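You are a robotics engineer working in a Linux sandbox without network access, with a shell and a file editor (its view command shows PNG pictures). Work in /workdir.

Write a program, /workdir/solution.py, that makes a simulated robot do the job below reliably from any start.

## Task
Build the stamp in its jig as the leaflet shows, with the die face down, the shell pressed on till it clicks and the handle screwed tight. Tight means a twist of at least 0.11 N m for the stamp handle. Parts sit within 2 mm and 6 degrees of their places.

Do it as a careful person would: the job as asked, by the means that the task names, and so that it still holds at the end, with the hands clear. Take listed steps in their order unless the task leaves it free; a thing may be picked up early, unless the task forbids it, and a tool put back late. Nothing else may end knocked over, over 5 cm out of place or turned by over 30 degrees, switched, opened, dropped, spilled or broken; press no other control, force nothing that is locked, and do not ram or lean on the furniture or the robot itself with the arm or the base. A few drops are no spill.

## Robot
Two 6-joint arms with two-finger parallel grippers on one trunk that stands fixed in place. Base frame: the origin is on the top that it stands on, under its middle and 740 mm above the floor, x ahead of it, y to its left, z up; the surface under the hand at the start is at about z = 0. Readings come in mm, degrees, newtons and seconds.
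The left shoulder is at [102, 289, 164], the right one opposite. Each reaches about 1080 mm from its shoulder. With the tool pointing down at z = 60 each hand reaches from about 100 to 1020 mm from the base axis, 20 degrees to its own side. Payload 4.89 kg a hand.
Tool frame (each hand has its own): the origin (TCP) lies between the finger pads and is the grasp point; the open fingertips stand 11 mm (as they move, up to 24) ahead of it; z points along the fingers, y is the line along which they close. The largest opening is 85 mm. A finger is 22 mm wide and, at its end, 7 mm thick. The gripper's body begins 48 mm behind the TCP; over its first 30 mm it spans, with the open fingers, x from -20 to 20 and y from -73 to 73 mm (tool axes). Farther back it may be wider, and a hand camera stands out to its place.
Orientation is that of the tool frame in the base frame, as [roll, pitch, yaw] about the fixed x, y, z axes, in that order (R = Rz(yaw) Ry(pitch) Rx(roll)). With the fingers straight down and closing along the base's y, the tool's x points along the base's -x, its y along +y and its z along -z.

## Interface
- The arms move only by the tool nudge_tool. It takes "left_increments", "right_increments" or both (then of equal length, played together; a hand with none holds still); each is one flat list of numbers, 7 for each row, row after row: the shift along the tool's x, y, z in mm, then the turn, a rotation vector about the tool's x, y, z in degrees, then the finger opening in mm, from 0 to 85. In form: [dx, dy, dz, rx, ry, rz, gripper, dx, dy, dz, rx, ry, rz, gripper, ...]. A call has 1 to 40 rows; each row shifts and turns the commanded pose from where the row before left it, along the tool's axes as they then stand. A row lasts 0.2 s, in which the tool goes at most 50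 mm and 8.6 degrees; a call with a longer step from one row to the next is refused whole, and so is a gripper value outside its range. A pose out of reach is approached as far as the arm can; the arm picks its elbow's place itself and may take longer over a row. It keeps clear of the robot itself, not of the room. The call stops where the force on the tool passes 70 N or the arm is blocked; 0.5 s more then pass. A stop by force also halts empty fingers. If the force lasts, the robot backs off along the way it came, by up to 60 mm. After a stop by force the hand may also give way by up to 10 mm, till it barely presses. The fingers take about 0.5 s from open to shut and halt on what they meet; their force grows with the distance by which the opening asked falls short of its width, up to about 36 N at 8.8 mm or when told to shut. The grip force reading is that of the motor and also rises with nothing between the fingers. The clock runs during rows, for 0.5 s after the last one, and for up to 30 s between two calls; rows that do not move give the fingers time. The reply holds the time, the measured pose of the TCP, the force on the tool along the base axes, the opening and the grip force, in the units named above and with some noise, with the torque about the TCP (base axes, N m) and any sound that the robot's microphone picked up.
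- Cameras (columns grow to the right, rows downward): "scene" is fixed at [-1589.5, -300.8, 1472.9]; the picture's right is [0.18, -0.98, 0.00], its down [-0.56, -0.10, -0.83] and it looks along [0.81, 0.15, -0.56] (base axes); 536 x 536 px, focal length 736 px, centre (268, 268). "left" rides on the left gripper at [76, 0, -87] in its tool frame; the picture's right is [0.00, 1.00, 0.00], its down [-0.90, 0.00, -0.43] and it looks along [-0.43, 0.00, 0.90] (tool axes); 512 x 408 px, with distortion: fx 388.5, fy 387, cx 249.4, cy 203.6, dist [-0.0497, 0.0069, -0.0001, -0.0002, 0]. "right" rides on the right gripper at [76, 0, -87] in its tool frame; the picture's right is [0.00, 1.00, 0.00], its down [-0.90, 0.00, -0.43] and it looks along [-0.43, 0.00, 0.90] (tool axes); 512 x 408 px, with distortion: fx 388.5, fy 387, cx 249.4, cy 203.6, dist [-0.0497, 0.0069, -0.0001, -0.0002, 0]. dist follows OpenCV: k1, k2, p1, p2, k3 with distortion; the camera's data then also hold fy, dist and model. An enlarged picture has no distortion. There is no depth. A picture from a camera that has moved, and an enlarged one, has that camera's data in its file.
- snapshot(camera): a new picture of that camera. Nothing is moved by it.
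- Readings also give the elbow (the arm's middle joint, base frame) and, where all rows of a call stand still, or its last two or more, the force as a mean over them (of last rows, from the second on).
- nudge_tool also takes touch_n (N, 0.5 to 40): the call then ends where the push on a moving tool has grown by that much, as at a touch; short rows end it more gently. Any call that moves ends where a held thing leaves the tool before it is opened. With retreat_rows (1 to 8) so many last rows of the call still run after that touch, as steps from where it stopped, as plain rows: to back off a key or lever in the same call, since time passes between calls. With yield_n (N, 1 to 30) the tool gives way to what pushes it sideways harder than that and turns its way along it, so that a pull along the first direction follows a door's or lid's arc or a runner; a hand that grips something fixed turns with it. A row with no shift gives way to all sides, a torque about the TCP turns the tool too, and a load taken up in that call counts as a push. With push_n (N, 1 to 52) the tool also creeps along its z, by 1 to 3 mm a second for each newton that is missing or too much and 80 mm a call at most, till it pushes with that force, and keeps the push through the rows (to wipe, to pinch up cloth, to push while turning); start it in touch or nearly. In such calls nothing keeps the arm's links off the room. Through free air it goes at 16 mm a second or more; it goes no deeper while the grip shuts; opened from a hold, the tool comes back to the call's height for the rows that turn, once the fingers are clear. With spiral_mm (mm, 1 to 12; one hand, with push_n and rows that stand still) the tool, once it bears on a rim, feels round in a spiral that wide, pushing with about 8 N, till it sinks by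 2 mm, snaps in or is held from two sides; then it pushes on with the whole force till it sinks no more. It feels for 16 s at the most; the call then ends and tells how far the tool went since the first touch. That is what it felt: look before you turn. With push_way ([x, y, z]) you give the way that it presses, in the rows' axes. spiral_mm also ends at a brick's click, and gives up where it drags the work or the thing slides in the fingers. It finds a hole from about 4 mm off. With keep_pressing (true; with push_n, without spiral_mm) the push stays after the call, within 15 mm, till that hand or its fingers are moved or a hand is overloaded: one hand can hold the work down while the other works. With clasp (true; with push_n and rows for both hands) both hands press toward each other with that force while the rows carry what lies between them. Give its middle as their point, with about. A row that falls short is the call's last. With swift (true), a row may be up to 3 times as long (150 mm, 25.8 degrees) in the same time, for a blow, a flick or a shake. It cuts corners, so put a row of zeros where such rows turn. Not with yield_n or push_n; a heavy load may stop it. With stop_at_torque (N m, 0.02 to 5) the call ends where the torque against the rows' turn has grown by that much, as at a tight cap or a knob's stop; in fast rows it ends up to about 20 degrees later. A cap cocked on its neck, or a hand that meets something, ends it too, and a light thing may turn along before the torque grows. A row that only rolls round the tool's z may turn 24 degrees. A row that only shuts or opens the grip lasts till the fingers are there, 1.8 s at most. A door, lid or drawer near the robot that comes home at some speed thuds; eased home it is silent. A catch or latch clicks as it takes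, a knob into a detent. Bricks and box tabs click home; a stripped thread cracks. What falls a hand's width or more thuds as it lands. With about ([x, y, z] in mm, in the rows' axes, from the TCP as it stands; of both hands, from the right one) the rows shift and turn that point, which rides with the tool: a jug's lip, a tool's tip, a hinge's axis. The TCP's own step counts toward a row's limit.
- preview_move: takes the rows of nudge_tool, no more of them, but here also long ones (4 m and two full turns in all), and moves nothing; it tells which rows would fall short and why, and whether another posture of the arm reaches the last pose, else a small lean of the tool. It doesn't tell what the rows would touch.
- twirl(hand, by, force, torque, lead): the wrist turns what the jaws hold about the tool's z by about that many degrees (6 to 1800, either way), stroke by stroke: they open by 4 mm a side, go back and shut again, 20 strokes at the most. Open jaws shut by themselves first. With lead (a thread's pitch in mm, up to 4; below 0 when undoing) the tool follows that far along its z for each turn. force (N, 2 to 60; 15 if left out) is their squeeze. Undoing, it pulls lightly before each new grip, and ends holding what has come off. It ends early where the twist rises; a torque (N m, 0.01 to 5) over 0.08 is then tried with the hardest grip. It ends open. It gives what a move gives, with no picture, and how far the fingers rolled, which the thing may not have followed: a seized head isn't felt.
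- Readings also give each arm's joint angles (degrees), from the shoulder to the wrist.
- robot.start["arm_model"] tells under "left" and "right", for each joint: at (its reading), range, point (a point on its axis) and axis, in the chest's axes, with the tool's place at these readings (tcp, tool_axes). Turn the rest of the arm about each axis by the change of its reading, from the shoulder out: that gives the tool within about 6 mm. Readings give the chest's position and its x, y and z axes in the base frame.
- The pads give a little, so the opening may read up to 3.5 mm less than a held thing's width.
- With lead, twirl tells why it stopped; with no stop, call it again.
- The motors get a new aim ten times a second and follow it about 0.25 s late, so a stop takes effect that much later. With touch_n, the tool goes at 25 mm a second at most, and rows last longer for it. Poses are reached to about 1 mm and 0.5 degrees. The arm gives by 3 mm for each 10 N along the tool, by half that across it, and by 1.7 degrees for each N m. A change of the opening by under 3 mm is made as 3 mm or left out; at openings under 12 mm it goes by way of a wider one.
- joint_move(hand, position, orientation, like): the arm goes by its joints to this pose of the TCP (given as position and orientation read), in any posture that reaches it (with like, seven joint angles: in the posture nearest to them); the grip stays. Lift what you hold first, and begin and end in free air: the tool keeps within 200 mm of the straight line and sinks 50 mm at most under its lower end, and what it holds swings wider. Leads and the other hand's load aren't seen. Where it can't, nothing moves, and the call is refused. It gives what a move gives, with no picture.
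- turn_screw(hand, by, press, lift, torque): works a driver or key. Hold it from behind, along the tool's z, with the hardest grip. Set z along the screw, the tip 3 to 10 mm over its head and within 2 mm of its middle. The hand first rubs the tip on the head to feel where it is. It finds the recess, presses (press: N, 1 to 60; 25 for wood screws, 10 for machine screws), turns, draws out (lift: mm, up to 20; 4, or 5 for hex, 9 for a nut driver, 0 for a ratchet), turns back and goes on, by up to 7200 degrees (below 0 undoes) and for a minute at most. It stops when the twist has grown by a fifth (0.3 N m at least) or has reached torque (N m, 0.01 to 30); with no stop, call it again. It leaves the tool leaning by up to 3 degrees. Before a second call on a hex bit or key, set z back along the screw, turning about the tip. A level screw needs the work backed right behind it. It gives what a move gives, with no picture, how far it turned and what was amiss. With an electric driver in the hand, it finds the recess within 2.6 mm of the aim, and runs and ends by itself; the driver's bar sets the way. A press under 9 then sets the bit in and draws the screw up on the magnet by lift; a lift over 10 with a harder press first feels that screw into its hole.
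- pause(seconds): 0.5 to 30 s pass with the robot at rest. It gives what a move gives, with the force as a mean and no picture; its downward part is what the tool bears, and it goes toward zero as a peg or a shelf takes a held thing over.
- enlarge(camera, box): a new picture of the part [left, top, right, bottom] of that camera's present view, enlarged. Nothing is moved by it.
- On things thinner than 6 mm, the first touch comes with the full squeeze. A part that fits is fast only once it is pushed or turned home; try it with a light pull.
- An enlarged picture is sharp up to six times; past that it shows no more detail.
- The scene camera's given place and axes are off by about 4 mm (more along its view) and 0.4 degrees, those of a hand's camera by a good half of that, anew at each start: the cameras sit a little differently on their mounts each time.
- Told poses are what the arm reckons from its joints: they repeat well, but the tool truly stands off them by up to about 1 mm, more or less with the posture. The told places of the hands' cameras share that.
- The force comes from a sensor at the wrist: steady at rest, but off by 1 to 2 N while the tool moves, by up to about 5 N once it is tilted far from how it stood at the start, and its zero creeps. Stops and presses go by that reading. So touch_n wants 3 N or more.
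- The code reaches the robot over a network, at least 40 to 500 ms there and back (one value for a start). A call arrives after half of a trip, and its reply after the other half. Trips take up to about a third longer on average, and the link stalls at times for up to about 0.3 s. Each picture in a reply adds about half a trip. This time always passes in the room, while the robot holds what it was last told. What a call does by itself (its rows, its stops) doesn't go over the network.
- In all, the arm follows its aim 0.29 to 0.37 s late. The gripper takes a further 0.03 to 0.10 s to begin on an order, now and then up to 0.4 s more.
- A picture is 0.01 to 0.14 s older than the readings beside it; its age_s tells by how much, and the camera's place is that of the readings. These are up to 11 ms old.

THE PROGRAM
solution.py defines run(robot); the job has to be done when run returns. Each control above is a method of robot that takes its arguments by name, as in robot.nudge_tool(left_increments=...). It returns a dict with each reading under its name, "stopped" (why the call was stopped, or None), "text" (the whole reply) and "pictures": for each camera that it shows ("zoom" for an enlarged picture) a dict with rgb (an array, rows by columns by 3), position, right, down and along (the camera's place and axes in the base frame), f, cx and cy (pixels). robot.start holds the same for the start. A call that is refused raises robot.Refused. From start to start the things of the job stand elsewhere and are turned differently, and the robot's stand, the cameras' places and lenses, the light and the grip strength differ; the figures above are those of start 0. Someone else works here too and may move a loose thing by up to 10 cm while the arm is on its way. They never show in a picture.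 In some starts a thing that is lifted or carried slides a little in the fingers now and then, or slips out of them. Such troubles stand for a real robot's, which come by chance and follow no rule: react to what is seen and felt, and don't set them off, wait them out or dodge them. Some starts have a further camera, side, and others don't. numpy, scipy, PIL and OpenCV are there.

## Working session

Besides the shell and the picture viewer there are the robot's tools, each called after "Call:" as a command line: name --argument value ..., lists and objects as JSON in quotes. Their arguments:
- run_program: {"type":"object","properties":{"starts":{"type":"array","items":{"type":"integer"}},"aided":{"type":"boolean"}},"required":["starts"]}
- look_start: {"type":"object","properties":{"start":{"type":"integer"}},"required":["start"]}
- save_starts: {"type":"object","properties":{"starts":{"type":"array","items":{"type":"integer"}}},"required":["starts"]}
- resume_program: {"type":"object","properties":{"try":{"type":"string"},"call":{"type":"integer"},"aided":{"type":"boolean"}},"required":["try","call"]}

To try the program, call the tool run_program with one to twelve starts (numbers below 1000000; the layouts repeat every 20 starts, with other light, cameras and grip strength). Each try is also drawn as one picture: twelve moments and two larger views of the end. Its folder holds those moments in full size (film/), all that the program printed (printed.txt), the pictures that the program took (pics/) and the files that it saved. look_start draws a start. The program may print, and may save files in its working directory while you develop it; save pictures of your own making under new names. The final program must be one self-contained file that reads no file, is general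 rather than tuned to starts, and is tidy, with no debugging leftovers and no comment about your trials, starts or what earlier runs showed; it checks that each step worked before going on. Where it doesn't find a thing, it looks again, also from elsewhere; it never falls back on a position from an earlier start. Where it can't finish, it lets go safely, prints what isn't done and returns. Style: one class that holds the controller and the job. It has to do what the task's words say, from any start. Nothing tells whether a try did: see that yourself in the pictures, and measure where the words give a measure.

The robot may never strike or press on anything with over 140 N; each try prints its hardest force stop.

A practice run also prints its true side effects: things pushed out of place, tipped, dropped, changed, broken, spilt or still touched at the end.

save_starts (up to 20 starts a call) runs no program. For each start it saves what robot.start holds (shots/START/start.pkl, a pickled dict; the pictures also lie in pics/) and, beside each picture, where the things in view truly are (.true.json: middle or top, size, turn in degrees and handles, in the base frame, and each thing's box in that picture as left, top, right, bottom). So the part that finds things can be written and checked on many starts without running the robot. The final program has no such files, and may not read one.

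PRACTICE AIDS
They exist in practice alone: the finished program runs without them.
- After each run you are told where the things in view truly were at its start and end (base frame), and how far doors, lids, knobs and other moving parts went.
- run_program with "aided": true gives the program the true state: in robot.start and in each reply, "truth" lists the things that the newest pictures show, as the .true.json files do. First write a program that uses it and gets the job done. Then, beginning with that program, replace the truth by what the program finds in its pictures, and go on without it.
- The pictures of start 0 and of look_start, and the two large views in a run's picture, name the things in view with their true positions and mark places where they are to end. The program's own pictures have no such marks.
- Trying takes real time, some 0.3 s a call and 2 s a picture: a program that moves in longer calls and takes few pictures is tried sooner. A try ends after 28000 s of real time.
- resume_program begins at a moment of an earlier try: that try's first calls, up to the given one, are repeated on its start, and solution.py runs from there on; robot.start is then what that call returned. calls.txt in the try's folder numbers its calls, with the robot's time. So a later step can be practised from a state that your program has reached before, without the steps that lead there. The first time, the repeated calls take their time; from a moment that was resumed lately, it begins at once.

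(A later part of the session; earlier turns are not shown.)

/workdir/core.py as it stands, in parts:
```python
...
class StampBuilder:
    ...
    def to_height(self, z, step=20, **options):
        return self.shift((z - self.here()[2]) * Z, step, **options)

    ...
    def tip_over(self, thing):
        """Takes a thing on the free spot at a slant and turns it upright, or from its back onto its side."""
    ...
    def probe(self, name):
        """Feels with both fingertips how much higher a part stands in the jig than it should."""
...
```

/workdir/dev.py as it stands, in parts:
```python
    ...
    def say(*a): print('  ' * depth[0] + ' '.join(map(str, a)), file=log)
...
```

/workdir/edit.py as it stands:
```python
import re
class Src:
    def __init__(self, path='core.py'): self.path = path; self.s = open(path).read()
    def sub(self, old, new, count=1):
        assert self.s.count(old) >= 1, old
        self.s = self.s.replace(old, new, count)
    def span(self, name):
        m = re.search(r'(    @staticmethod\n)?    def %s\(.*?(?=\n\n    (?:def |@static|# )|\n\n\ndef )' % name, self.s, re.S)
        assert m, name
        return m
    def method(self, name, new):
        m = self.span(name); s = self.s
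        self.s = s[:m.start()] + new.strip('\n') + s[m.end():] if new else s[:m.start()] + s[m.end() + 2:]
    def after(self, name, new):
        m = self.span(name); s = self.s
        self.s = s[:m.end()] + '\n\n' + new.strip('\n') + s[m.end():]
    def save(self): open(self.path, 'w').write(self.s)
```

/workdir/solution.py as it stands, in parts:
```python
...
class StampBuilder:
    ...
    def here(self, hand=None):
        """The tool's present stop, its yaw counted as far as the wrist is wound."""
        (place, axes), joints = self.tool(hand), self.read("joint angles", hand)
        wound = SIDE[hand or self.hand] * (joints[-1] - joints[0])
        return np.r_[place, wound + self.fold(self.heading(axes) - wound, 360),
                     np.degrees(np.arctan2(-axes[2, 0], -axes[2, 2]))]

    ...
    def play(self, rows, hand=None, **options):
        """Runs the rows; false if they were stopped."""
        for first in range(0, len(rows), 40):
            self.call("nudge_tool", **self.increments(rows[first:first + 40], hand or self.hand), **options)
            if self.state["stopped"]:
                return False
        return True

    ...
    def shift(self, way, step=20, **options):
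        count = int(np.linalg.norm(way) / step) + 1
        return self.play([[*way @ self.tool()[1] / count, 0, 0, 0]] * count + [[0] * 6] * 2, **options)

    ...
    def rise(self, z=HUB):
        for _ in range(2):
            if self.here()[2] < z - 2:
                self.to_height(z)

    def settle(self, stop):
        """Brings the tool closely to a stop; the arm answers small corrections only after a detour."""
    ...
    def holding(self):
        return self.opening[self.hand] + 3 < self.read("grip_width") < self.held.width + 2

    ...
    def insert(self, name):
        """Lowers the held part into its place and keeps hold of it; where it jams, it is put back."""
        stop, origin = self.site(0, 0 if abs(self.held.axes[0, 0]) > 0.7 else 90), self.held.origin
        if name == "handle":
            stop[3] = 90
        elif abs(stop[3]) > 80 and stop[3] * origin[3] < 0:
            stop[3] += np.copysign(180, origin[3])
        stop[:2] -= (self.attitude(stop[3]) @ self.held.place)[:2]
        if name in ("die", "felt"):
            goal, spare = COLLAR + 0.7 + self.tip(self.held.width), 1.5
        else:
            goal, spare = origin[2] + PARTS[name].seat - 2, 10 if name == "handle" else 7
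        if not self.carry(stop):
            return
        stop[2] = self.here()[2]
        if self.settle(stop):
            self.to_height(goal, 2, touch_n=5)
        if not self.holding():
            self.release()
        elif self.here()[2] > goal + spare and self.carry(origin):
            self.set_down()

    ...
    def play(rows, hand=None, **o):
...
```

```bash
cd /workdir; grep -n "install(" runs/027_start0/log.txt; sed -n '/install(shell/,$p' runs/027_start0/log.txt | sed -e 's/^ *//' | grep -v "swing_to" | cut -c1-190 | tail -70; for s in 7 10 11 16; do grep -c "tip_over(<shape=shell" runs/027_start$s/log.txt; done
```

```text
11:install(frame) t=38.0 #20
152:install(die) t=296.3 #171
307:install(felt) t=611.8 #354
407:install(shell) t=781.7 #465
choose_grip(<shape=shell place=[287.5,20.2,25.2] score=0.53 yaw=108.9 tilt=25>) t=915.8 #562
<choose_grip -> <place=[292.9,20.1,32.2] yaw=24.4 width=63.4 opening=79.4 proper=False cost=-18.5> @[290.9,48.9,111.1,-0.2,0.3] w=85.1  
seize(<shape=shell place=[287.5,20.2,25.2] score=0.53 yaw=108.9 tilt=25>,<place=[292.9,20.1,32.2] yaw=24.4 width=63.4 opening=79.4 proper=False cost=-18.5>,[292.9,20.1,50.1,24.4,0]) t=926.7 
<seize -> True @[293,20.6,50.5,24.5,0.2] w=62.7  
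<pick -> True @[293,20.6,50.5,24.5,0.2] w=62.7  
put_right(shell) t=932.8 #568
free_spot() t=932.8 #568
<free_spot -> [200,-80,0,-90,0] @[293,20.6,50.5,24.5,0.2] w=62.7  
carry([200,-80,0,-90,0]) t=932.8 #580
<carry -> True @[200,-79.6,54.4,-90,0.3] w=62.4  
set_down() t=940.7 #582
! nudge_tool #583 stopped in row 10 (right hand): the force on the tool changed by as much as was asked; the commanded pose now   [199.8, -80.0, 39.9] F [1.9, 0.3, 0.2] w 60.8 
<set_down -> <shape=shell place=[199.8,-74.9,14.5] yaw=-5.6 tilt=25> @[199.8,-80,39.9,-90,0.3] w=81.5  
<put_right -> None @[199.8,-80,39.9,-90,0.3] w=81.5 true [201,-78,14] y-7.0 t0 
locate(shell,[199.8,-80,39.9]) t=945.0 #584
pose <shape=shell place=[202,-79.5,0.27] score=0.7 yaw=172.6>
pose <shape=shell place=[201.9,-79.5,15.7] score=0.7 yaw=-7.4 tilt=180>
<locate -> <shape=shell place=[201.9,-79.5,0] yaw=172.6> @[225.3,-134.3,130.1,115.1,-0.1] w=85.1 true [201,-78,14] y-7.0 t0 
pick(<shape=shell place=[201.9,-79.5,0] yaw=172.6>) t=961.7 #600
choose_grip(<shape=shell place=[201.9,-79.5,0] yaw=172.6>) t=961.7 #600
<choose_grip -> <place=[201.9,-79.5,5] yaw=82.6 width=60 opening=76 proper=True cost=-18.3> @[292.1,48.4,109.4,-0.2,-0.1] w=85.1  
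look_at(<shape=shell place=[201.9,-79.5,0] yaw=172.6>,82.6) t=970.2 #602
fit <shape=shell place=[201.9,-78.8,0] score=0.91 yaw=172.7> from [201.9,-79.5,0] true [201,-78,14] y-7.0 t0 #604
<look_at -> <shape=shell place=[201.9,-78.8,0] score=0.91 yaw=172.7> @[201.6,-79.9,93.7,82.5,-0] w=85.1  
seize(<shape=shell place=[201.9,-78.8,0] score=0.91 yaw=172.7>,<place=[201.9,-78.8,5] yaw=82.7 width=60 opening=76 proper=True cost=-18.3>,[201.9,-78.8,23.7,82.7,0]) t=974.0 #604
<seize -> True @[202,-78.8,23.5,83,-0.1] w=59.6  
<pick -> True @[202,-78.8,23.5,83,-0.1] w=59.6  
insert(shell) t=980.4 #607
carry([290.9,48.2,0,-0.04,0]) t=980.4 #607
<carry -> True @[291.4,47.5,62.5,-0.1,0.1] w=59.6  
settle([290.9,48.2,62.5,-0.04,0]) t=985.5 #609
<settle -> True @[290.9,48,62.1,-0.1,-0] w=59.6  
! nudge_tool #611 stopped in row 9 (right hand): the force on the tool changed by as much as was asked; the commanded pose now l  [290.9, 48.1, 50.9] F [1.8, -0.4, 0.6] w 59.6 
carry([202,-78.8,23.5,83,-0.1]) t=989.5 #611
<carry -> True @[202.2,-79,38.1,82.6,-0] w=59.6  
set_down() t=994.6 #613
! nudge_tool #614 stopped in row 11 (right hand): the force on the tool changed by as much as was asked; the commanded pose now   [201.5, -78.4, 23.4] F [1.7, 0.0, 0.6] w 59.6 
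<set_down -> <shape=shell place=[201.6,-78.4,-0.1] yaw=172.3> @[201.4,-78.4,23.4,82.6,-0] w=78.7  
<insert -> None @[201.4,-78.4,23.4,82.6,-0] w=78.7  
locate(shell,[201.5,-78.4,23.4]) t=999.3 #615
pose <shape=shell place=[201.4,-79.5,0.52] score=0.68 yaw=172.4 tilt=1>
pose <shape=shell place=[201.4,-79.2,15.9] score=0.69 yaw=-7.6 tilt=179>
<locate -> <shape=shell place=[201.4,-79.2,0] yaw=172.4> @[227,-132.5,130.7,115.2,-0.1] w=85.1 true [201,-78,14] y-7.0 t0 
pick(<shape=shell place=[201.4,-79.2,0] yaw=172.4>) t=1020.6 #631
choose_grip(<shape=shell place=[201.4,-79.2,0] yaw=172.4>) t=1020.6 #631
<choose_grip -> <place=[201.4,-79.2,5] yaw=82.4 width=60 opening=76 proper=True cost=-18.3> @[290.7,47.8,109.5,-0,-0.2] w=85.1  
look_at(<shape=shell place=[201.4,-79.2,0] yaw=172.4>,82.4) t=1029.6 #633
fit <shape=shell place=[201.5,-78.5,0] score=0.93 yaw=172.6> from [201.4,-79.2,0] true [201,-78,14] y-7.0 t0 #635
<look_at -> <shape=shell place=[201.5,-78.5,0] score=0.93 yaw=172.6> @[201.5,-78.9,92.5,82.2,-0] w=85.1  
seize(<shape=shell place=[201.5,-78.5,0] score=0.93 yaw=172.6>,<place=[201.5,-78.5,5] yaw=82.6 width=60 opening=76 proper=True cost=-18.3>,[201.5,-78.5,23.7,82.6,0]) t=1033.3 #635
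<seize -> True @[200.8,-78.7,23.6,82.8,0] w=59.6  
<pick -> True @[200.8,-78.7,23.6,82.8,0] w=59.6  
insert(shell) t=1039.6 #638
carry([290.7,48.2,0,-0.04,0]) t=1039.6 #638
<carry -> True @[291,48.6,63.1,0,-0] w=59.6  
settle([290.7,48.2,63.1,-0.04,0]) t=1044.7 #640
<settle -> True @[291,48.4,62.8,0.1,-0] w=59.6  
! nudge_tool #642 stopped in row 11 (right hand): the force on the tool changed by as much as was asked; the commanded pose now   [291.2, 49.0, 46.6] F [1.7, 0.4, 1.0] w 59.6 
<insert -> None @[291.2,49,46.6,0.1,0.1] w=59.6  
seated(shell) t=1050.8 #643
fit <shape=shell place=[291.6,48.4,20.2] score=0.93 yaw=90.2> from [290.6,49,20.2] true [291,49,34] y-90.0 t0 #646
probe(shell) t=1053.9 #646
! nudge_tool #648 stopped in row 12 (right hand): the force on the tool changed by as much as was asked; the commanded pose now   [292.1, 49.0, 60.4] F [1.7, 0.0, 1.7] w 30.0 
<probe -> -0.38 @[292.1,49,60.4,0.2,-0] w=30.0  
click(shell) t=1058.5 #648
! nudge_tool #652 None snap [291.8, 49.5, 58.8] F [-2.8, -0.5, 18.7] w 30.8 
probe(shell) t=1068.3 #654
! nudge_tool #656 stopped in row 11 (right hand): the force on the tool changed by as much as was asked; the commanded pose now   [292.3, 48.6, 59.0] F [2.3, -0.1, 0.9] w 30.0 
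<probe -> -1.78 @[292.3,48.6,59,0.2,0.1] w=30.0  
cpu 77.906014489 {'right': array([290.63971788,  49.04470483,  89.95116403])}
0
0
0
2
```

View /workdir/runs/027_start0/film.png

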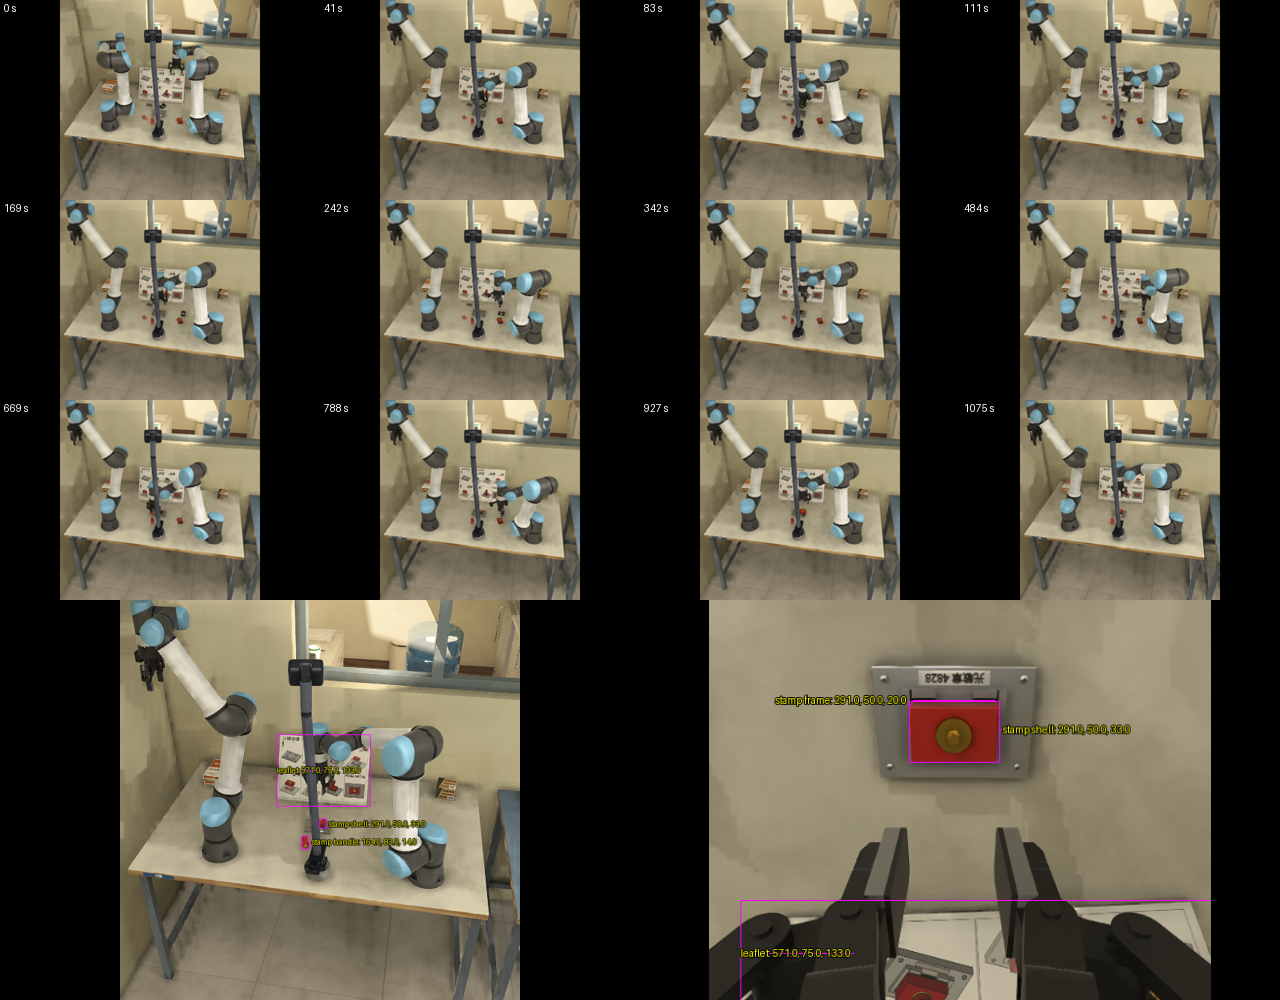

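```bash
cd /workdir; cat > probes.py <<'E'
import re,glob,sys
for f in sorted(sum([glob.glob(g+'/log.txt') for g in sys.argv[1:]],[])):
    out=[];name=None
    for l in open(f):
        m=re.match(r' *probe\((\w+)\)',l)
        if m: name=m.group(1)
        m=re.match(r' *<probe -> (-?[\d.]*)',l)
        if m: out.append(f'{name[:2]}{float(m.group(1) or 0):+.1f}')
        if 'snap' in l: out.append('S')
        if ' pop' in l: out.append('POP')
        m=re.match(r' *<seated -> (\w+).*true \[[^]]*,(\d+)\] y\S+ t(\d+)',l)
        if m and out and out[-1][0]!='(': out.append(f'({m.group(1)[0]}{m.group(2)}/{m.group(3)})')
    print(f.split('/')[1],' '.join(out))
E
python3 probes.py 'runs/022_*' 'runs/024_*' 'runs/026_*' 'runs/027_*' | cut -c1-250
```

```text
022_start11 fr-0.1 (T20/0) di+0.0 (T17/0) fe-0.1 (T26/0) sh-0.1 S sh-1.3 (T33/0) ha+0.3 ha+0.3
022_start14 fr-0.1 (T20/0) di-0.2 (T17/0) fe+0.1 (T26/0) sh+0.1 S sh-1.3 (T33/0) ha+0.3 ha+0.2
022_start5 fr-0.5 (T20/0) di-0.2 (T17/0) fe-0.4 (T26/0) sh-0.4 S sh-1.5 (T33/0) ha+0.0 ha+0.1
024_start12 fr+0.7 (T20/0) di-2.1 (F22/23) di-2.6 (F23/41) di+0.6 (T17/0) fe+0.2 (T26/0) sh+0.4 S sh-0.9 (T33/0) ha+0.8 ha+0.7
024_start4 fr+0.9 (T20/0) di-3.7 (F12/45) di-3.5 (F5/0) di+1.0 (T17/0) fe+1.0 (T26/0) sh+0.7 S sh-0.3 (T33/0) ha+1.2 ha+1.2
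024_start5 fr-0.3 (T20/0) di-1.8 (F23/41) di-2.3 (F20/20)
024_start6 fr+0.2 (T20/0) di-3.7 (F25/36) di+15.1 (F34/10) di+13.2 (F30/0) di+5.9 di+0.1 (T17/0) fe+0.1 (T26/0) sh+0.0 S sh-1.1 (T33/0) ha+0.5 ha+0.6
024_start8 fr+0.2 (T20/0) di+17.5 (F30/32) di+15.8 (F33/0) di+0.1 (T17/0) fe+0.0 (T26/0) sh+0.1 S sh-1.3 (T33/0) ha+0.4 ha+0.4
024_start9 fr+0.2 (T20/0) di-2.7 (F5/0) di-3.6 (F5/180) di+0.1 (T17/0) fe-0.1 (T26/0) sh+0.1 S sh-0.9 (T33/0) ha+0.5 ha+0.3
026_start0 fr-0.3 (T20/0)
026_start1 fr-0.1 (T20/0) di-4.4 (F20/21) di+0.1 (T17/0) fe-0.2 (T26/0) sh-0.2 S sh-1.4 (T33/0) ha+0.4 ha+0.3
026_start10 fr-0.1 (T20/0) di-4.3 (F17/16) di-1.7 (F5/0) di-0.2 (T17/0) fe-0.1 (T26/0)
026_start11 fr-0.1 (T20/0) di-2.6 (F16/30) di-2.3 (F5/0) di-0.2 (T17/0) fe-0.4 (T26/0)
026_start13 fr+0.3 (T20/0) di-5.0 (F11/43) di-2.1 (F5/180) di+0.3 (T17/0) fe+0.3 (T26/0) sh+0.1 S sh-0.9 (T33/0) ha+0.6 ha+0.7
026_start14 fr-0.0 (T20/0) di-2.7 (F22/31) di-2.4 (F5/180) di-0.1 (T17/0) fe+0.0 (T26/0) sh-0.1 S sh-1.1 (T33/0) ha+0.2 ha+0.4
026_start15 fr-0.0 (T20/0) di-4.0 (F24/26) di+15.9 (F33/0) di+0.1 (T17/0) fe-0.2 (T26/0) sh+0.3 S sh-1.2 (T33/0) ha+0.2 ha+0.4
026_start16 fr+0.3 (T20/0) di-4.3 (F12/45) di-1.9 (F15/39) di+0.3 (T17/0) fe+0.0 (T26/0)
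026_start18 fr+0.2 (T20/0) di-3.8 (F12/21) di-3.9 (F5/180) di+0.1 (T17/0) fe+0.1 (T26/0) sh+0.0 S sh-1.1 (T33/0) ha+0.4 ha+0.4
026_start19 fr-0.3 (T20/0) di-3.7 (F5/0) di-4.0 (F24/27) di-0.4 (T17/0) fe-0.5 (T26/0) sh-0.5 S sh-1.4 (T33/0) ha+0.0 ha-0.2
026_start3 fr+0.3 (T20/0) di-2.8 (F18/16) di+6.8 di-3.4 (F24/26) di+0.3 (T17/0) fe+0.4 (T26/0) sh+0.2 S sh-1.0 (T33/0) ha+0.7 ha+0.5
026_start7 fr+0.1 (T20/0) di-3.8 (F15/27) di-3.6 (F5/180) di+0.0 (T17/0) fe+0.0 (T26/0)
027_start0 fr-0.4 (T20/0) di-4.0 (F5/180) di-3.5 (F13/20) di-0.5 (T17/0) fe-0.4 (T26/0) sh-0.4 S sh-1.8
027_start10 fr-0.1 (T20/0) di-4.2 (F18/16) di-2.3 (F5/0) di+0.0 (T17/0) fe+0.0 (T26/0) sh-0.3 S sh-1.3 (T33/0) ha+0.1 ha+0.3
027_start11 fr-0.0 (T20/0) di-3.3 (F15/27) di-2.8 (F5/0) di+0.0 (T17/0) fe+0.0 (T26/0) sh-0.2 S sh-1.3 (T33/0) ha+0.5 ha+0.4
027_start16 fr+0.3 (T20/0) di-2.3 (F17/0) di-1.6 (F19/27) di+0.2 (T17/0) fe+0.2 (T26/0) sh+0.1 S sh-1.0 (T33/0) ha+0.9 ha+0.6
027_start7 fr+0.1 (T20/0) di-2.5 (F25/26) di-2.7 (F11/42) di+0.4 (T17/0) fe+0.1 (T26/0) sh+0.2 S sh-1.2 (T33/0) ha+0.5 ha+0.5
```

```bash
cd /workdir; python3 - <<'E'
from edit import Src
s=Src()
s.sub("TIPPED = -50      # and after\n","TIPPED = -50      # and after\nLOW, HIGH = -3, 2    # how far from its height a seated part may be felt\n")
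s.sub("self.to_height(level - 3, 2, touch_n=5)","self.to_height(level + 2 * LOW, 2, touch_n=5)")
s.sub("if 1.5 < excess < 10:","if HIGH <= excess < 10:")
s.sub("if abs(excess) > 1.5:","if not LOW < excess < HIGH:")
s.sub("if abs(self.probe(name)) > 1.5:","if not LOW < self.probe(name) < HIGH:")
s.sub("seat=38, top=94,","seat=38, top=94.4,")
s.save()
E
(cat core.py; echo "SEED = 2; DROPS = dict(shell=4)"; cat drop2.py dev.py) > solution.py; grep -c . runs/027_start0/log.txt; for f in runs/02[2-7]_*; do awk '/^ *insert\(/{n=$1; c=0} /^ *carry\(/{c++; if(n&&c==2) print FILENAME, n} /^ *<insert/{n=""}' $f/log.txt; done
```

```text
563
runs/023_start2/log.txt insert(shell)
runs/023_start2/log.txt insert(shell)
runs/027_start0/log.txt insert(shell)awk: fatal: cannot open file `runs/025_start8/log.txt' for reading: No such file or directory
```

Call:
run_program --starts '[2,4,6,8,9,12,17,7]' --aided true

```text
start 2: the program ran to its end; ended at 902 s after 495 calls; force stops 0; side effects: none; picture: runs/028_start2/film.png
truly, at the start (base frame, mm): stamp frame middle [364.0, -183.0, 8.0], turned -37.0 degrees; stamp die middle [219.0, 137.0, 5.0], turned -94.0 degrees; ink felt middle [295.0, 175.0, 5.0], turned 61.0 degrees; stamp shell middle [206.0, 12.0, 14.0], turned -12.0 degrees; stamp handle middle [223.0, -155.0, 14.0], turned 115.0 degrees; leaflet middle [635.0, -72.0, 133.0], turned -86.0 degrees; box of label rolls middle [700.0, -550.0, 31.0], turned -97.0 degrees; pack of photo paper middle [662.0, 557.0, 39.0], turned -93.0 degrees
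truly, at the end (base frame, mm): stamp frame middle [340.0, 0.0, 20.0], turned -90.0 degrees; stamp die middle [340.0, 0.0, 17.0], turned -90.0 degrees; ink felt middle [340.0, -1.0, 27.0], turned 90.0 degrees; stamp shell middle [340.0, 0.0, 33.0], turned -90.0 degrees; stamp handle middle [340.0, 0.0, 66.0], turned -79.0 degrees; leaflet middle [635.0, -72.0, 133.0], turned -86.0 degrees
The stamp is built.

start 4: the program ran to its end; ended at 1166 s after 618 calls; force stops 0; side effects: none; picture: runs/028_start4/film.png
truly, at the start (base frame, mm): stamp frame middle [230.0, 94.0, 8.0], turned 131.0 degrees; stamp die middle [418.0, -46.0, 5.0], turned -133.0 degrees; ink felt middle [202.0, 210.0, 5.0], turned -12.0 degrees; stamp shell middle [222.0, -88.0, 14.0], turned -59.0 degrees; stamp handle middle [322.0, -245.0, 14.0], turned 172.0 degrees; leaflet middle [626.0, 32.0, 133.0], turned -86.0 degrees
truly, at the end (base frame, mm): stamp frame middle [340.0, 50.0, 20.0], turned 89.0 degrees; stamp die middle [340.0, 50.0, 17.0], turned -91.0 degrees; ink felt middle [340.0, 50.0, 27.0], turned -91.0 degrees; stamp shell middle [340.0, 50.0, 33.0], turned 89.0 degrees; stamp handle middle [340.0, 50.0, 66.0], turned -67.0 degrees; leaflet middle [626.0, 32.0, 133.0], turned -86.0 degrees
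The stamp is built.

start 6: the program ran to its end; ended at 1040 s after 462 calls; force stops 0; side effects: none; picture: runs/028_start6/film.png
truly, at the start (base frame, mm): stamp frame middle [270.0, -147.0, 8.0], turned 179.0 degrees; stamp die middle [377.0, 198.0, 5.0], turned -58.0 degrees; ink felt middle [131.0, 84.0, 5.0], turned -154.0 degrees; stamp shell middle [392.0, -59.0, 14.0], turned -168.0 degrees; stamp handle middle [381.0, -222.0, 14.0], turned 33.0 degrees; box of label rolls middle [650.0, -550.0, 31.0], turned -97.0 degrees; leaflet middle [592.0, -63.0, 133.0], turned -99.0 degrees
truly, at the end (base frame, mm): stamp frame middle [290.0, 0.0, 20.0], turned 90.0 degrees; stamp die middle [291.0, 0.0, 17.0], turned -90.0 degrees; ink felt middle [291.0, 0.0, 27.0], turned -90.0 degrees; stamp shell middle [290.0, 0.0, 33.0], turned 90.0 degrees; stamp handle middle [290.0, 0.0, 66.0], turned -78.0 degrees; leaflet middle [592.0, -63.0, 133.0], turned -99.0 degrees
The stamp is built.

start 8: the program ran to its end; ended at 857 s after 488 calls; force stops 0; side effects: none; picture: runs/028_start8/film.png
truly, at the start (base frame, mm): stamp frame middle [287.0, 76.0, 8.0], turned -22.0 degrees; stamp die middle [382.0, 69.0, 5.0], turned -30.0 degrees; ink felt middle [326.0, 143.0, 5.0], turned 154.0 degrees; stamp shell middle [466.0, 17.0, 14.0], turned 171.0 degrees; stamp handle middle [262.0, -160.0, 14.0], turned -12.0 degrees; leaflet middle [638.0, -168.0, 133.0], turned -90.0 degrees; pack of photo paper middle [662.0, 507.0, 39.0], turned -93.0 degrees; pack of photo paper middle [660.0, 510.0, 13.0], turned -86.0 degrees
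truly, at the end (base frame, mm): stamp frame middle [340.0, -50.0, 20.0], turned -91.0 degrees; stamp die middle [340.0, -50.0, 17.0], turned -91.0 degrees; ink felt middle [340.0, -50.0, 27.0], turned 89.0 degrees; stamp shell middle [340.0, -50.0, 33.0], turned -91.0 degrees; stamp handle middle [340.0, -50.0, 66.0], turned -78.0 degrees; leaflet middle [638.0, -168.0, 133.0], turned -90.0 degrees
The stamp is built.

start 9: the program ran to its end; ended at 1206 s after 646 calls; force stops 0; side effects: none; picture: runs/028_start9/film.png
truly, at the start (base frame, mm): stamp frame middle [337.0, 129.0, 8.0], turned -83.0 degrees; stamp die middle [185.0, 45.0, 5.0], turned 167.0 degrees; ink felt middle [467.0, 110.0, 5.0], turned -78.0 degrees; stamp shell middle [370.0, -154.0, 14.0], turned -42.0 degrees; stamp handle middle [235.0, -47.0, 14.0], turned -82.0 degrees; leaflet middle [648.0, 33.0, 133.0], turned -90.0 degrees; box of label rolls middle [700.0, -550.0, 31.0], turned -97.0 degrees; pack of photo paper middle [662.0, 557.0, 39.0], turned -93.0 degrees; pack of photo paper middle [660.0, 560.0, 13.0], turned -86.0 degrees
truly, at the end (base frame, mm): stamp frame middle [341.0, -1.0, 20.0], turned -90.0 degrees; stamp die middle [340.0, 0.0, 17.0], turned 90.0 degrees; ink felt middle [340.0, 0.0, 27.0], turned -90.0 degrees; stamp shell middle [341.0, -1.0, 33.0], turned 90.0 degrees; stamp handle middle [341.0, -1.0, 66.0], turned -75.0 degrees; leaflet middle [648.0, 33.0, 133.0], turned -90.0 degrees
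The stamp is built.

start 12: the program ran to its end; ended at 1090 s after 617 calls; force stops 0; side effects: none; picture: runs/028_start12/film.png
truly, at the start (base frame, mm): stamp frame middle [288.0, 120.0, 8.0], turned -146.0 degrees; stamp die middle [291.0, 12.0, 5.0], turned -141.0 degrees; ink felt middle [394.0, -246.0, 5.0], turned -114.0 degrees; stamp shell middle [228.0, -190.0, 14.0], turned -145.0 degrees; stamp handle middle [420.0, -43.0, 14.0], turned -125.0 degrees; leaflet middle [647.0, -2.0, 133.0], turned -94.0 degrees
truly, at the end (base frame, mm): stamp frame middle [340.0, -99.0, 20.0], turned -90.0 degrees; stamp die middle [341.0, -100.0, 17.0], turned -90.0 degrees; ink felt middle [341.0, -100.0, 27.0], turned -90.0 degrees; stamp shell middle [340.0, -99.0, 33.0], turned 90.0 degrees; stamp handle middle [340.0, -99.0, 66.0], turned -77.0 degrees; leaflet middle [647.0, -2.0, 133.0], turned -94.0 degrees
The stamp is built.

start 17: the program ran to its end; ended at 1063 s after 579 calls; force stops 0; side effects: none; picture: runs/028_start17/film.png
truly, at the start (base frame, mm): leaflet middle [615.0, -51.0, 133.0], turned -106.0 degrees; box of label rolls middle [700.0, -550.0, 31.0], turned -97.0 degrees
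truly, at the end (base frame, mm): stamp frame middle [340.0, 0.0, 20.0], turned 90.0 degrees; stamp shell middle [340.0, 0.0, 33.0], turned 90.0 degrees; stamp handle middle [340.0, 0.0, 66.0], turned -79.0 degrees; leaflet middle [615.0, -51.0, 133.0], turned -106.0 degrees
The stamp is built.

start 7: the program ran to its end; ended at 1015 s after 550 calls; force stops 0; side effects: none; picture: runs/028_start7/film.png
truly, at the start (base frame, mm): stamp frame middle [293.0, -92.0, 8.0], turned -22.0 degrees; stamp die middle [313.0, 197.0, 5.0], turned -15.0 degrees; ink felt middle [437.0, 344.0, 5.0], turned 114.0 degrees; stamp shell middle [404.0, 208.0, 14.0], turned -130.0 degrees; stamp handle middle [362.0, -110.0, 14.0], turned 170.0 degrees; pack of photo paper middle [662.0, 657.0, 39.0], turned -93.0 degrees; leaflet middle [633.0, 218.0, 133.0], turned -80.0 degrees; pack of photo paper middle [660.0, 660.0, 13.0], turned -86.0 degrees
truly, at the end (base frame, mm): stamp frame middle [341.0, 100.0, 20.0], turned 90.0 degrees; stamp die middle [341.0, 100.0, 17.0], turned -90.0 degrees; ink felt middle [341.0, 100.0, 27.0], turned 90.0 degrees; stamp shell middle [341.0, 100.0, 33.0], turned -90.0 degrees; stamp handle middle [341.0, 100.0, 66.0], turned 105.0 degrees; leaflet middle [633.0, 218.0, 133.0], turned -80.0 degrees
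The stamp is built.
```

```bash
cd /workdir; for f in runs/028_*; do echo "$f: $(sed -n '/install(shell/,/install(handle/p' $f/log.txt | grep -E "DROP|<locate|<tip_over|<seated|<put_right" | sed -E -e 's/^ *DROP.*/D/' -e 's/^ *<locate -> None.* t([0-9]+) *$/LNone\/\1/' -e 's/^ *<locate.*tilt=([0-9]+).* t([0-9]+) *$/L\1\/\2/' -e 's/^ *<locate.* t([0-9]+) *$/L0\/\1/' -e 's/^ *<tip_over.*tilt=([0-9]+).*/tip\1/' -e 's/^ *<tip_over -> (....).*/tip\1/' -e 's/^ *<seated -> (.).*/S\1/' -e 's/^ *<put_right.* t([0-9]+) *$/P\1/' | tr '\n' ' ')"; done; python3 probes.py 'runs/028_*' | cut -c1-200
```

```text
runs/028_start12: D SF L19/19 P0 L0/0 D SF L32/32 P110 L110/110 tipNone P149 L149/149 tip89 tip5 P0 L0/0 D SF L17/17 P0 L0/0 D SF L34/35 P0 L0/0 ST 
runs/028_start17: D SF L19/19 P0 L0/0 D SF L179/180 tip94 tip9 P0 L0/0 D SF L0/0 D SF L19/20 P0 L0/0 L19/18 P0 L0/0 L0/0 ST 
runs/028_start2: D SF L150/149 tip90 tip5 P0 L0/0 D SF L20/20 P0 L0/0 D SF L3/0 P0 L0/0 D SF L0/0 ST 
runs/028_start4: D SF L149/149 tip90 tip5 P0 L0/0 D SF L19/18 P0 L0/0 D SF L150/149 tip90 tipNone P149 L150/149 tip90 tip5 P0 L0/0 D SF L22/21 P0 L0/0 ST 
runs/028_start6: L0/0 D SF L0/0 D SF L25/25 P0 L0/0 D SF L0/0 D SF L150/149 tip90 tip5 P0 L0/0 ST 
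runs/028_start7: D SF L13/13 P0 L0/0 D SF L150/149 tip90 tip5 P0 L0/0 D SF L0/0 D SF L90/90 tip5 P0 L0/0 ST 
runs/028_start8: D SF L0/0 D SF L24/24 P0 L0/0 D SF L23/22 P0 L0/0 D SF L150/149 tip90 tip5 P0 L0/0 ST 
runs/028_start9: D SF L19/19 P0 L0/0 D SF L22/22 P0 L0/0 D SF L160/160 tip90 tipNone P160 L159/160 tip90 tip5 P0 L0/0 D SF L178/180 tip94 tip8 P0 L0/0 L0/0 L0/0 ST 
028_start12 fr+0.6 (T20/0) di+0.5 (T17/0) fe+0.0 (T26/0) sh+0.3 S sh-0.9 (T33/0) ha+0.5 ha+0.4
028_start17 fr-0.5 (T20/0) di+5.9 di+1.9 (T18/6) fe-0.6 (T26/0) sh-0.7 S sh-1.9 (T33/0) ha-0.4 ha-1.0
028_start2 fr+0.7 (T20/0) di+0.9 (T17/0) fe+0.8 (T26/0) sh+0.6 S sh-0.2 (T33/0) ha+0.8 ha+0.6
028_start4 fr+0.9 (T20/0) di+0.9 (T17/0) fe+0.8 (T26/0) sh+0.7 S sh-0.5 (T33/0) ha+0.9 ha+0.8
028_start6 fr+0.2 (T20/0) di+0.2 (T17/0) fe+0.1 (T26/0) sh+0.0 S sh-0.9 (T33/0) ha+0.2 ha+0.1
028_start7 fr+0.3 (T20/0) di+0.1 (T17/0) fe+0.1 (T26/0) sh+0.2 S sh-1.1 (T33/0) ha+0.2 ha+0.2
028_start8 fr+0.1 (T20/0) di+0.1 (T17/0) fe+0.2 (T26/0) sh+0.1 S sh-1.2 (T33/0) ha-0.2 ha+0.2
028_start9 fr+0.3 (T20/0) di+0.2 (T17/0) fe+0.1 (T26/0) sh+0.1 S sh-1.1 (T33/0) ha+0.5 ha-0.2
```

```bash
cd /workdir; sed -n '/install(die/,/install(felt/p' runs/028_start17/log.txt | sed -e 's/^ *//' | cut -c1-200 | grep -vE "choose_grip|^pick|^<pick|^settle|^seize"; echo; sed -n '/install(shell/,/install(handle/p' runs/028_start9/log.txt | sed -e 's/^ *//' | grep -E "^(!|<settle|<seize|fit|<carry|<locate|insert|<seated)" | tail -32 | cut -c1-210
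```

```text
install(die) t=112.5 #62
swing_to(left,90) t=114.5 #63
<swing_to -> None @[339.6,-0.1,109.6,0.1,0.1] w=46.0  
swing_to(right,None) t=114.5 #63
<swing_to -> None @[339.6,-0.1,109.6,0.1,0.1] w=46.0  
look_at(<shape=die place=[195.9,50.3,0] score=1 yaw=139.5>,49.5) t=115.8 #65
fit <shape=die place=[197,50.5,0] score=0.95 yaw=139.7> from [195.9,50.3,0] true [197,51,5] y140.0 t0 #67
<look_at -> <shape=die place=[197,50.5,0] score=0.95 yaw=139.7> @[195.5,50.1,84.9,49.9,-0.4] w=84.8  
<seize -> True @[196.7,50.9,25.1,49.4,0.1] w=48.0  
insert(die) t=124.8 #70
carry([340.3,-0.34,0,0.26,0]) t=124.8 #70
<carry -> True @[340.3,0.2,60.3,0.5,-0] w=48.0  
<settle -> True @[340.6,-0.5,60.2,0.4,0] w=48.0  
<insert -> None @[340.9,-0.4,50.1,0.4,0] w=48.0  
seated(die) t=134.8 #75
probe(die) t=137.8 #77
! nudge_tool #79 stopped in row 16 (right hand): the force on the tool changed by as much as was asked; the commanded pose now   [340.1, 0.0, 51.9] F [-0.5, 0.4, -0.6] w 16.0 
<probe -> 5.9 @[340.1,0,51.9,-0,0.1] w=16.0  
probe(die) t=144.9 #80
! nudge_tool #82 stopped in row 18 (right hand): the force on the tool changed by as much as was asked; the commanded pose now   [339.7, 0.1, 47.9] F [-0.7, 0.8, 0.4] w 16.0 
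<probe -> 1.94 @[339.7,0.1,47.9,0,-0.2] w=16.0  
<seated -> True @[339.7,0.1,47.9,0,-0.2] w=16.0 true [340,0,18] y90.0 t6 
<install -> None @[339.7,0.1,47.9,0,-0.2] w=16.0  
install(felt) t=150.6 #82

<carry -> True @[200,110.3,34.4,-89.8,-50.3] w=59.7  
! nudge_tool #386 stopped in row 10 (right hand): the force on the tool changed by as much as was asked; the commanded pose now   [200.2, 110.4, 20.9] F [1.5, 0.7, -2.4] w 59.7 
<locate -> <shape=shell place=[199.9,132.9,0] yaw=0.13> @[225.9,55.8,130.4,114.7,-0.2] w=85.1 true [200,133,14] y0.0 t0 
fit <shape=shell place=[200.1,132.6,0] score=0.81 yaw=0.02> from [199.9,132.9,0] true [200,133,14] y0.0 t0 #409
<seize -> True @[200.3,133.3,24.5,-90,0.1] w=59.7  
insert(shell) t=737.6 #412
<carry -> True @[338.7,-0.3,63.4,0,0.3] w=59.7  
<settle -> True @[338.7,-0.3,63.4,0,0.3] w=59.7  
! nudge_tool #415 stopped in row 9 (right hand): the force on the tool changed by as much as was asked; the commanded pose now l  [339.1, 0.1, 52.4] F [-0.6, -0.1, 0.0] w 59.7 
<carry -> True @[199.9,133.3,38.7,-89.8,0.1] w=59.7  
! nudge_tool #418 stopped in row 11 (right hand): the force on the tool changed by as much as was asked; the commanded pose now   [200.1, 133.7, 24.5] F [-1.1, 0.3, 0.4] w 59.7 
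<locate -> <shape=shell place=[200.5,133.5,0] yaw=0.41> @[225,79.6,130.1,115.1,-0.1] w=85.1 true [200,134,14] y0.0 t0 
fit <shape=shell place=[200.4,133.6,0] score=0.87 yaw=0.45> from [200.5,133.5,0] true [200,134,14] y0.0 t0 #437
<seize -> True @[200.3,133.7,23.4,-89.6,0.1] w=59.7  
insert(shell) t=786.7 #440
<carry -> True @[338.8,-1.2,62,-0,-0.2] w=59.7  
<settle -> True @[339.3,0.1,61.4,0.1,-0.1] w=59.7  
! nudge_tool #451 stopped in row 8 (right hand): the force on the tool changed by as much as was asked; the commanded pose now l  [339.4, -0.0, 51.0] F [-1.2, 0.3, -0.4] w 59.7 
<carry -> True @[200.6,134,38.7,-89.6,-0.1] w=59.7  
! nudge_tool #454 stopped in row 10 (right hand): the force on the tool changed by as much as was asked; the commanded pose now   [200.7, 134.2, 23.8] F [-0.6, 0.0, -0.4] w 59.7 
<locate -> <shape=shell place=[201,133.7,0] yaw=-179.5> @[225.9,80,129.7,115,-0.1] w=85.1 true [201,134,14] y0.0 t0 
fit <shape=shell place=[200.9,133.7,0] score=0.85 yaw=-179.6> from [201,133.7,0] true [201,134,14] y0.0 t0 #473
<seize -> True @[201.1,134,23.7,-89.6,0.2] w=59.7  
insert(shell) t=848.1 #476
<carry -> True @[339.1,-0.7,62.7,-0.3,0.1] w=59.7  
<settle -> True @[339.2,-0.3,62.9,-0.2,-0.2] w=59.7  
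! nudge_tool #482 stopped in row 12 (right hand): the force on the tool changed by as much as was asked; the commanded pose now   [339.4, 0.1, 44.1] F [-2.0, 0.1, 1.4] w 59.7 
fit <shape=shell place=[339.4,0.13,20.2] score=0.97 yaw=89.9> from [340.2,-0.06,20.2] true [339,0,34] y90.0 t0 #486
! nudge_tool #488 stopped in row 11 (right hand): the force on the tool changed by as much as was asked; the commanded pose now   [339.6, 0.1, 60.9] F [-1.2, 1.3, 0.7] w 30.4 
! nudge_tool #493 None snap [339.9, 0.8, 59.3] F [-2.6, -1.0, 21.9] w 31.4 
! nudge_tool #497 stopped in row 12 (right hand): the force on the tool changed by as much as was asked; the commanded pose now   [339.8, 0.4, 59.7] F [-1.0, -0.1, 1.1] w 30.4 
<seated -> True @[339.8,0.4,59.7,-0.1,0.3] w=30.4 true [340,0,33] y90.0 t0 
```

```bash
cd /workdir; sed -n '/install(shell/,/install(handle/p' runs/028_start17/log.txt | sed -e 's/^ *//' | grep -E "^(!|<settle|<seize|fit|<carry|<locate|insert|<seated|DROP)" | tail -36 | sed -e 's/stopped in row//' -e 's/the force on the tool changed by as much as was asked; the commanded pose now/touch/' | cut -c1-170; grep -E "fit <shape=frame|cpu" runs/028_start9/log.txt runs/028_start17/log.txt | cut -c1-220
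```

```text
<locate -> <shape=shell place=[200.5,82.8,0] yaw=179.4> @[225.9,26.6,130.4,115.1,0.4] w=85.2 true [201,84,14] y-1.0 t0 
fit <shape=shell place=[200.5,83,0] score=0.79 yaw=179.4> from [200.5,82.8,0] true [201,84,14] y-1.0 t0 #324
<seize -> True @[200.5,83.2,24.3,89.4,-0.1] w=59.6  
insert(shell) t=555.9 #327
<carry -> True @[340,0.5,63.1,0.3,0.3] w=59.6  
<settle -> True @[340.2,-0,63.1,0.4,-0] w=59.6  
! nudge_tool #332  9 (right hand): touch l  [340.3, -0.1, 49.7] F [-1.2, -0.2, 0.2] w 59.6 
! nudge_tool #334  9 (right hand): the held thing left the tool; the commanded pose is now the measured one  [249.3, 54.5, 48.2] F [-1.1, -0.4, 0.5] w 48.4 
<carry -> False @[249.1,54.5,48.1,58.2,-0] w=78.0  
<locate -> <shape=shell place=[268.8,40.7,6.7] score=0.69 yaw=-65 tilt=19> @[296.9,-12.8,129.8,115,-0.2] w=85.2 true [265,40,19] y-65.0 t18 
<seize -> True @[266.6,39.8,28.9,25,0.1] w=59.6  
<carry -> True @[199.8,80.1,42.4,-89.6,0.1] w=59.6  
! nudge_tool #361  9 (right hand): touch l  [200.0, 80.3, 28.9] F [-1.1, 0.2, -0.5] w 59.6 
<locate -> <shape=shell place=[199.8,82.7,0] yaw=-0.05> @[225.5,25.4,130.1,114.7,-0.3] w=85.2 true [200,84,14] y180.0 t0 
fit <shape=shell place=[200.2,83.1,0] score=0.82 yaw=-0.13> from [199.8,82.7,0] true [200,84,14] y180.0 t0 #382
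<seize -> True @[199.4,84.1,23.5,89.8,0.1] w=59.6  
insert(shell) t=653.2 #385
<carry -> True @[341.6,0.4,62.7,0.6,-0.1] w=59.6  
<settle -> True @[341.1,-0.7,63.1,0.1,-0.1] w=59.6  
! nudge_tool #395  10 (right hand): touch   [341.3, -0.4, 49.1] F [-1.2, 0.4, 0.6] w 59.6 
<carry -> True @[200,83.9,37.2,89.7,0.2] w=59.6  
! nudge_tool #398  7 (right hand): touch l  [199.8, 84.0, 29.2] F [-1.1, 0.3, 0.8] w 59.6 
! nudge_tool #399  3 (right hand): touch l  [199.8, 84.0, 29.2] F [-0.8, 0.2, 0.7] w 59.6 
<locate -> <shape=shell place=[199.5,82.8,0] yaw=-0.23> @[225.1,29.8,129.6,115.2,0.3] w=85.2 true [200,84,14] y180.0 t0 
fit <shape=shell place=[199.7,83.4,0] score=0.79 yaw=-0.24> from [199.5,82.8,0] true [200,84,14] y180.0 t0 #420
<seize -> True @[199.5,83.3,23.9,89.8,0.2] w=59.6  
insert(shell) t=722.1 #423
<carry -> True @[339.8,0.4,62.9,0.3,0.2] w=59.6  
<settle -> True @[340.3,-0.4,63.6,0.1,-0] w=59.6  
! nudge_tool #427  10 (right hand): touch   [340.3, -0.3, 48.3] F [-1.6, 0.2, 0.1] w 59.6 
fit <shape=shell place=[340.4,-0.4,20.2] score=0.92 yaw=90.2> from [339.7,-0.76,20.2] true [340,0,34] y90.0 t0 #431
! nudge_tool #433  12 (right hand): touch   [340.4, -0.2, 60.1] F [-1.2, 0.3, 1.3] w 30.4 
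! nudge_tool #437 None snap [340.5, -0.2, 58.7] F [-3.0, -2.6, 18.5] w 27.6 
! nudge_tool #438  3 (right hand): the held thing left the tool; the commanded pose is now the measured one  [340.7, -0.6, 68.1] F [-1.5, 0.1, -1.1] w 30.0 
! nudge_tool #441  12 (right hand): touch   [340.3, -0.8, 58.9] F [-1.2, 0.5, 0.3] w 30.0 
<seated -> True @[340.3,-0.8,58.9,0.4,-0] w=30.0 true [341,1,33] y90.0 t0 
runs/028_start9/log.txt:      fit <shape=frame place=[336.8,128.7,0] score=0.83 yaw=96.8> from [337.3,126.7,0] true [337,129,8] y-83.0 t0 #42
runs/028_start9/log.txt:    fit <shape=frame place=[339.3,-0.3,12] score=0.92 yaw=89.9> from [340.2,-0.06,12] true [339,0,20] y-90.0 t0 #52
runs/028_start9/log.txt:cpu 52.364514308000004 {'right': array([ 3.40231843e+02, -6.21846195e-02,  8.99372379e+01])}
runs/028_start17/log.txt:      fit <shape=frame place=[250.3,134.8,0] score=0.76 yaw=151.4> from [249.2,134.8,0] true [251,136,8] y151.0 t0 #45
runs/028_start17/log.txt:    fit <shape=frame place=[340.1,-0.34,12] score=0.92 yaw=90.3> from [339.7,-0.76,12] true [340,0,20] y90.0 t0 #60
runs/028_start17/log.txt:cpu 53.91275134 {'right': array([339.70348802,  -0.7628971 ,  89.96211906])}
```

```bash
cd /workdir; python3 - <<'E'
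from edit import Src
s=Src()
s.sub('''        if HIGH <= excess < 10:
            self.shift(-3 * Z, 1)
            excess = self.probe(name)
''','''        for _ in range(2):
            if 1.3 < excess < 10:
                self.shift(-3 * Z, 1)
                excess = self.probe(name)
''')
s.save()
s=Src()
s.sub('''            self.to_height(goal, 2, touch_n=5)
        if not self.holding():''','''            self.to_height(goal, 2, touch_n=5)
        if self.here()[2] > goal + spare - 1 and self.holding():
            self.play([[0] * 6] * 3, push_n=8, spiral_mm=3); print(name, self.state["text"][:400])
        if not self.holding():''')
s.path='core_spiral.py'; s.save()
E
cat > off.py <<'E'


def experiment(b, truth, say):
    rng = np.random.default_rng(int(b.robot.start['pictures']['left']['rgb'].sum()) % 100003)
    insert0 = b.insert; n = [0]
    def insert(name):
        e = rng.choice([-1, 1]) * rng.uniform(*ERR); b.held.place[0] += e; say('ERR', name, e); print('ERR', name, round(e, 1))
        return insert0(name)
    b.insert = insert
E
(cat core_spiral.py; echo "ERR = (1.0, 1.8)"; cat off.py dev.py) > solution.py
```

```text
(no output)
```

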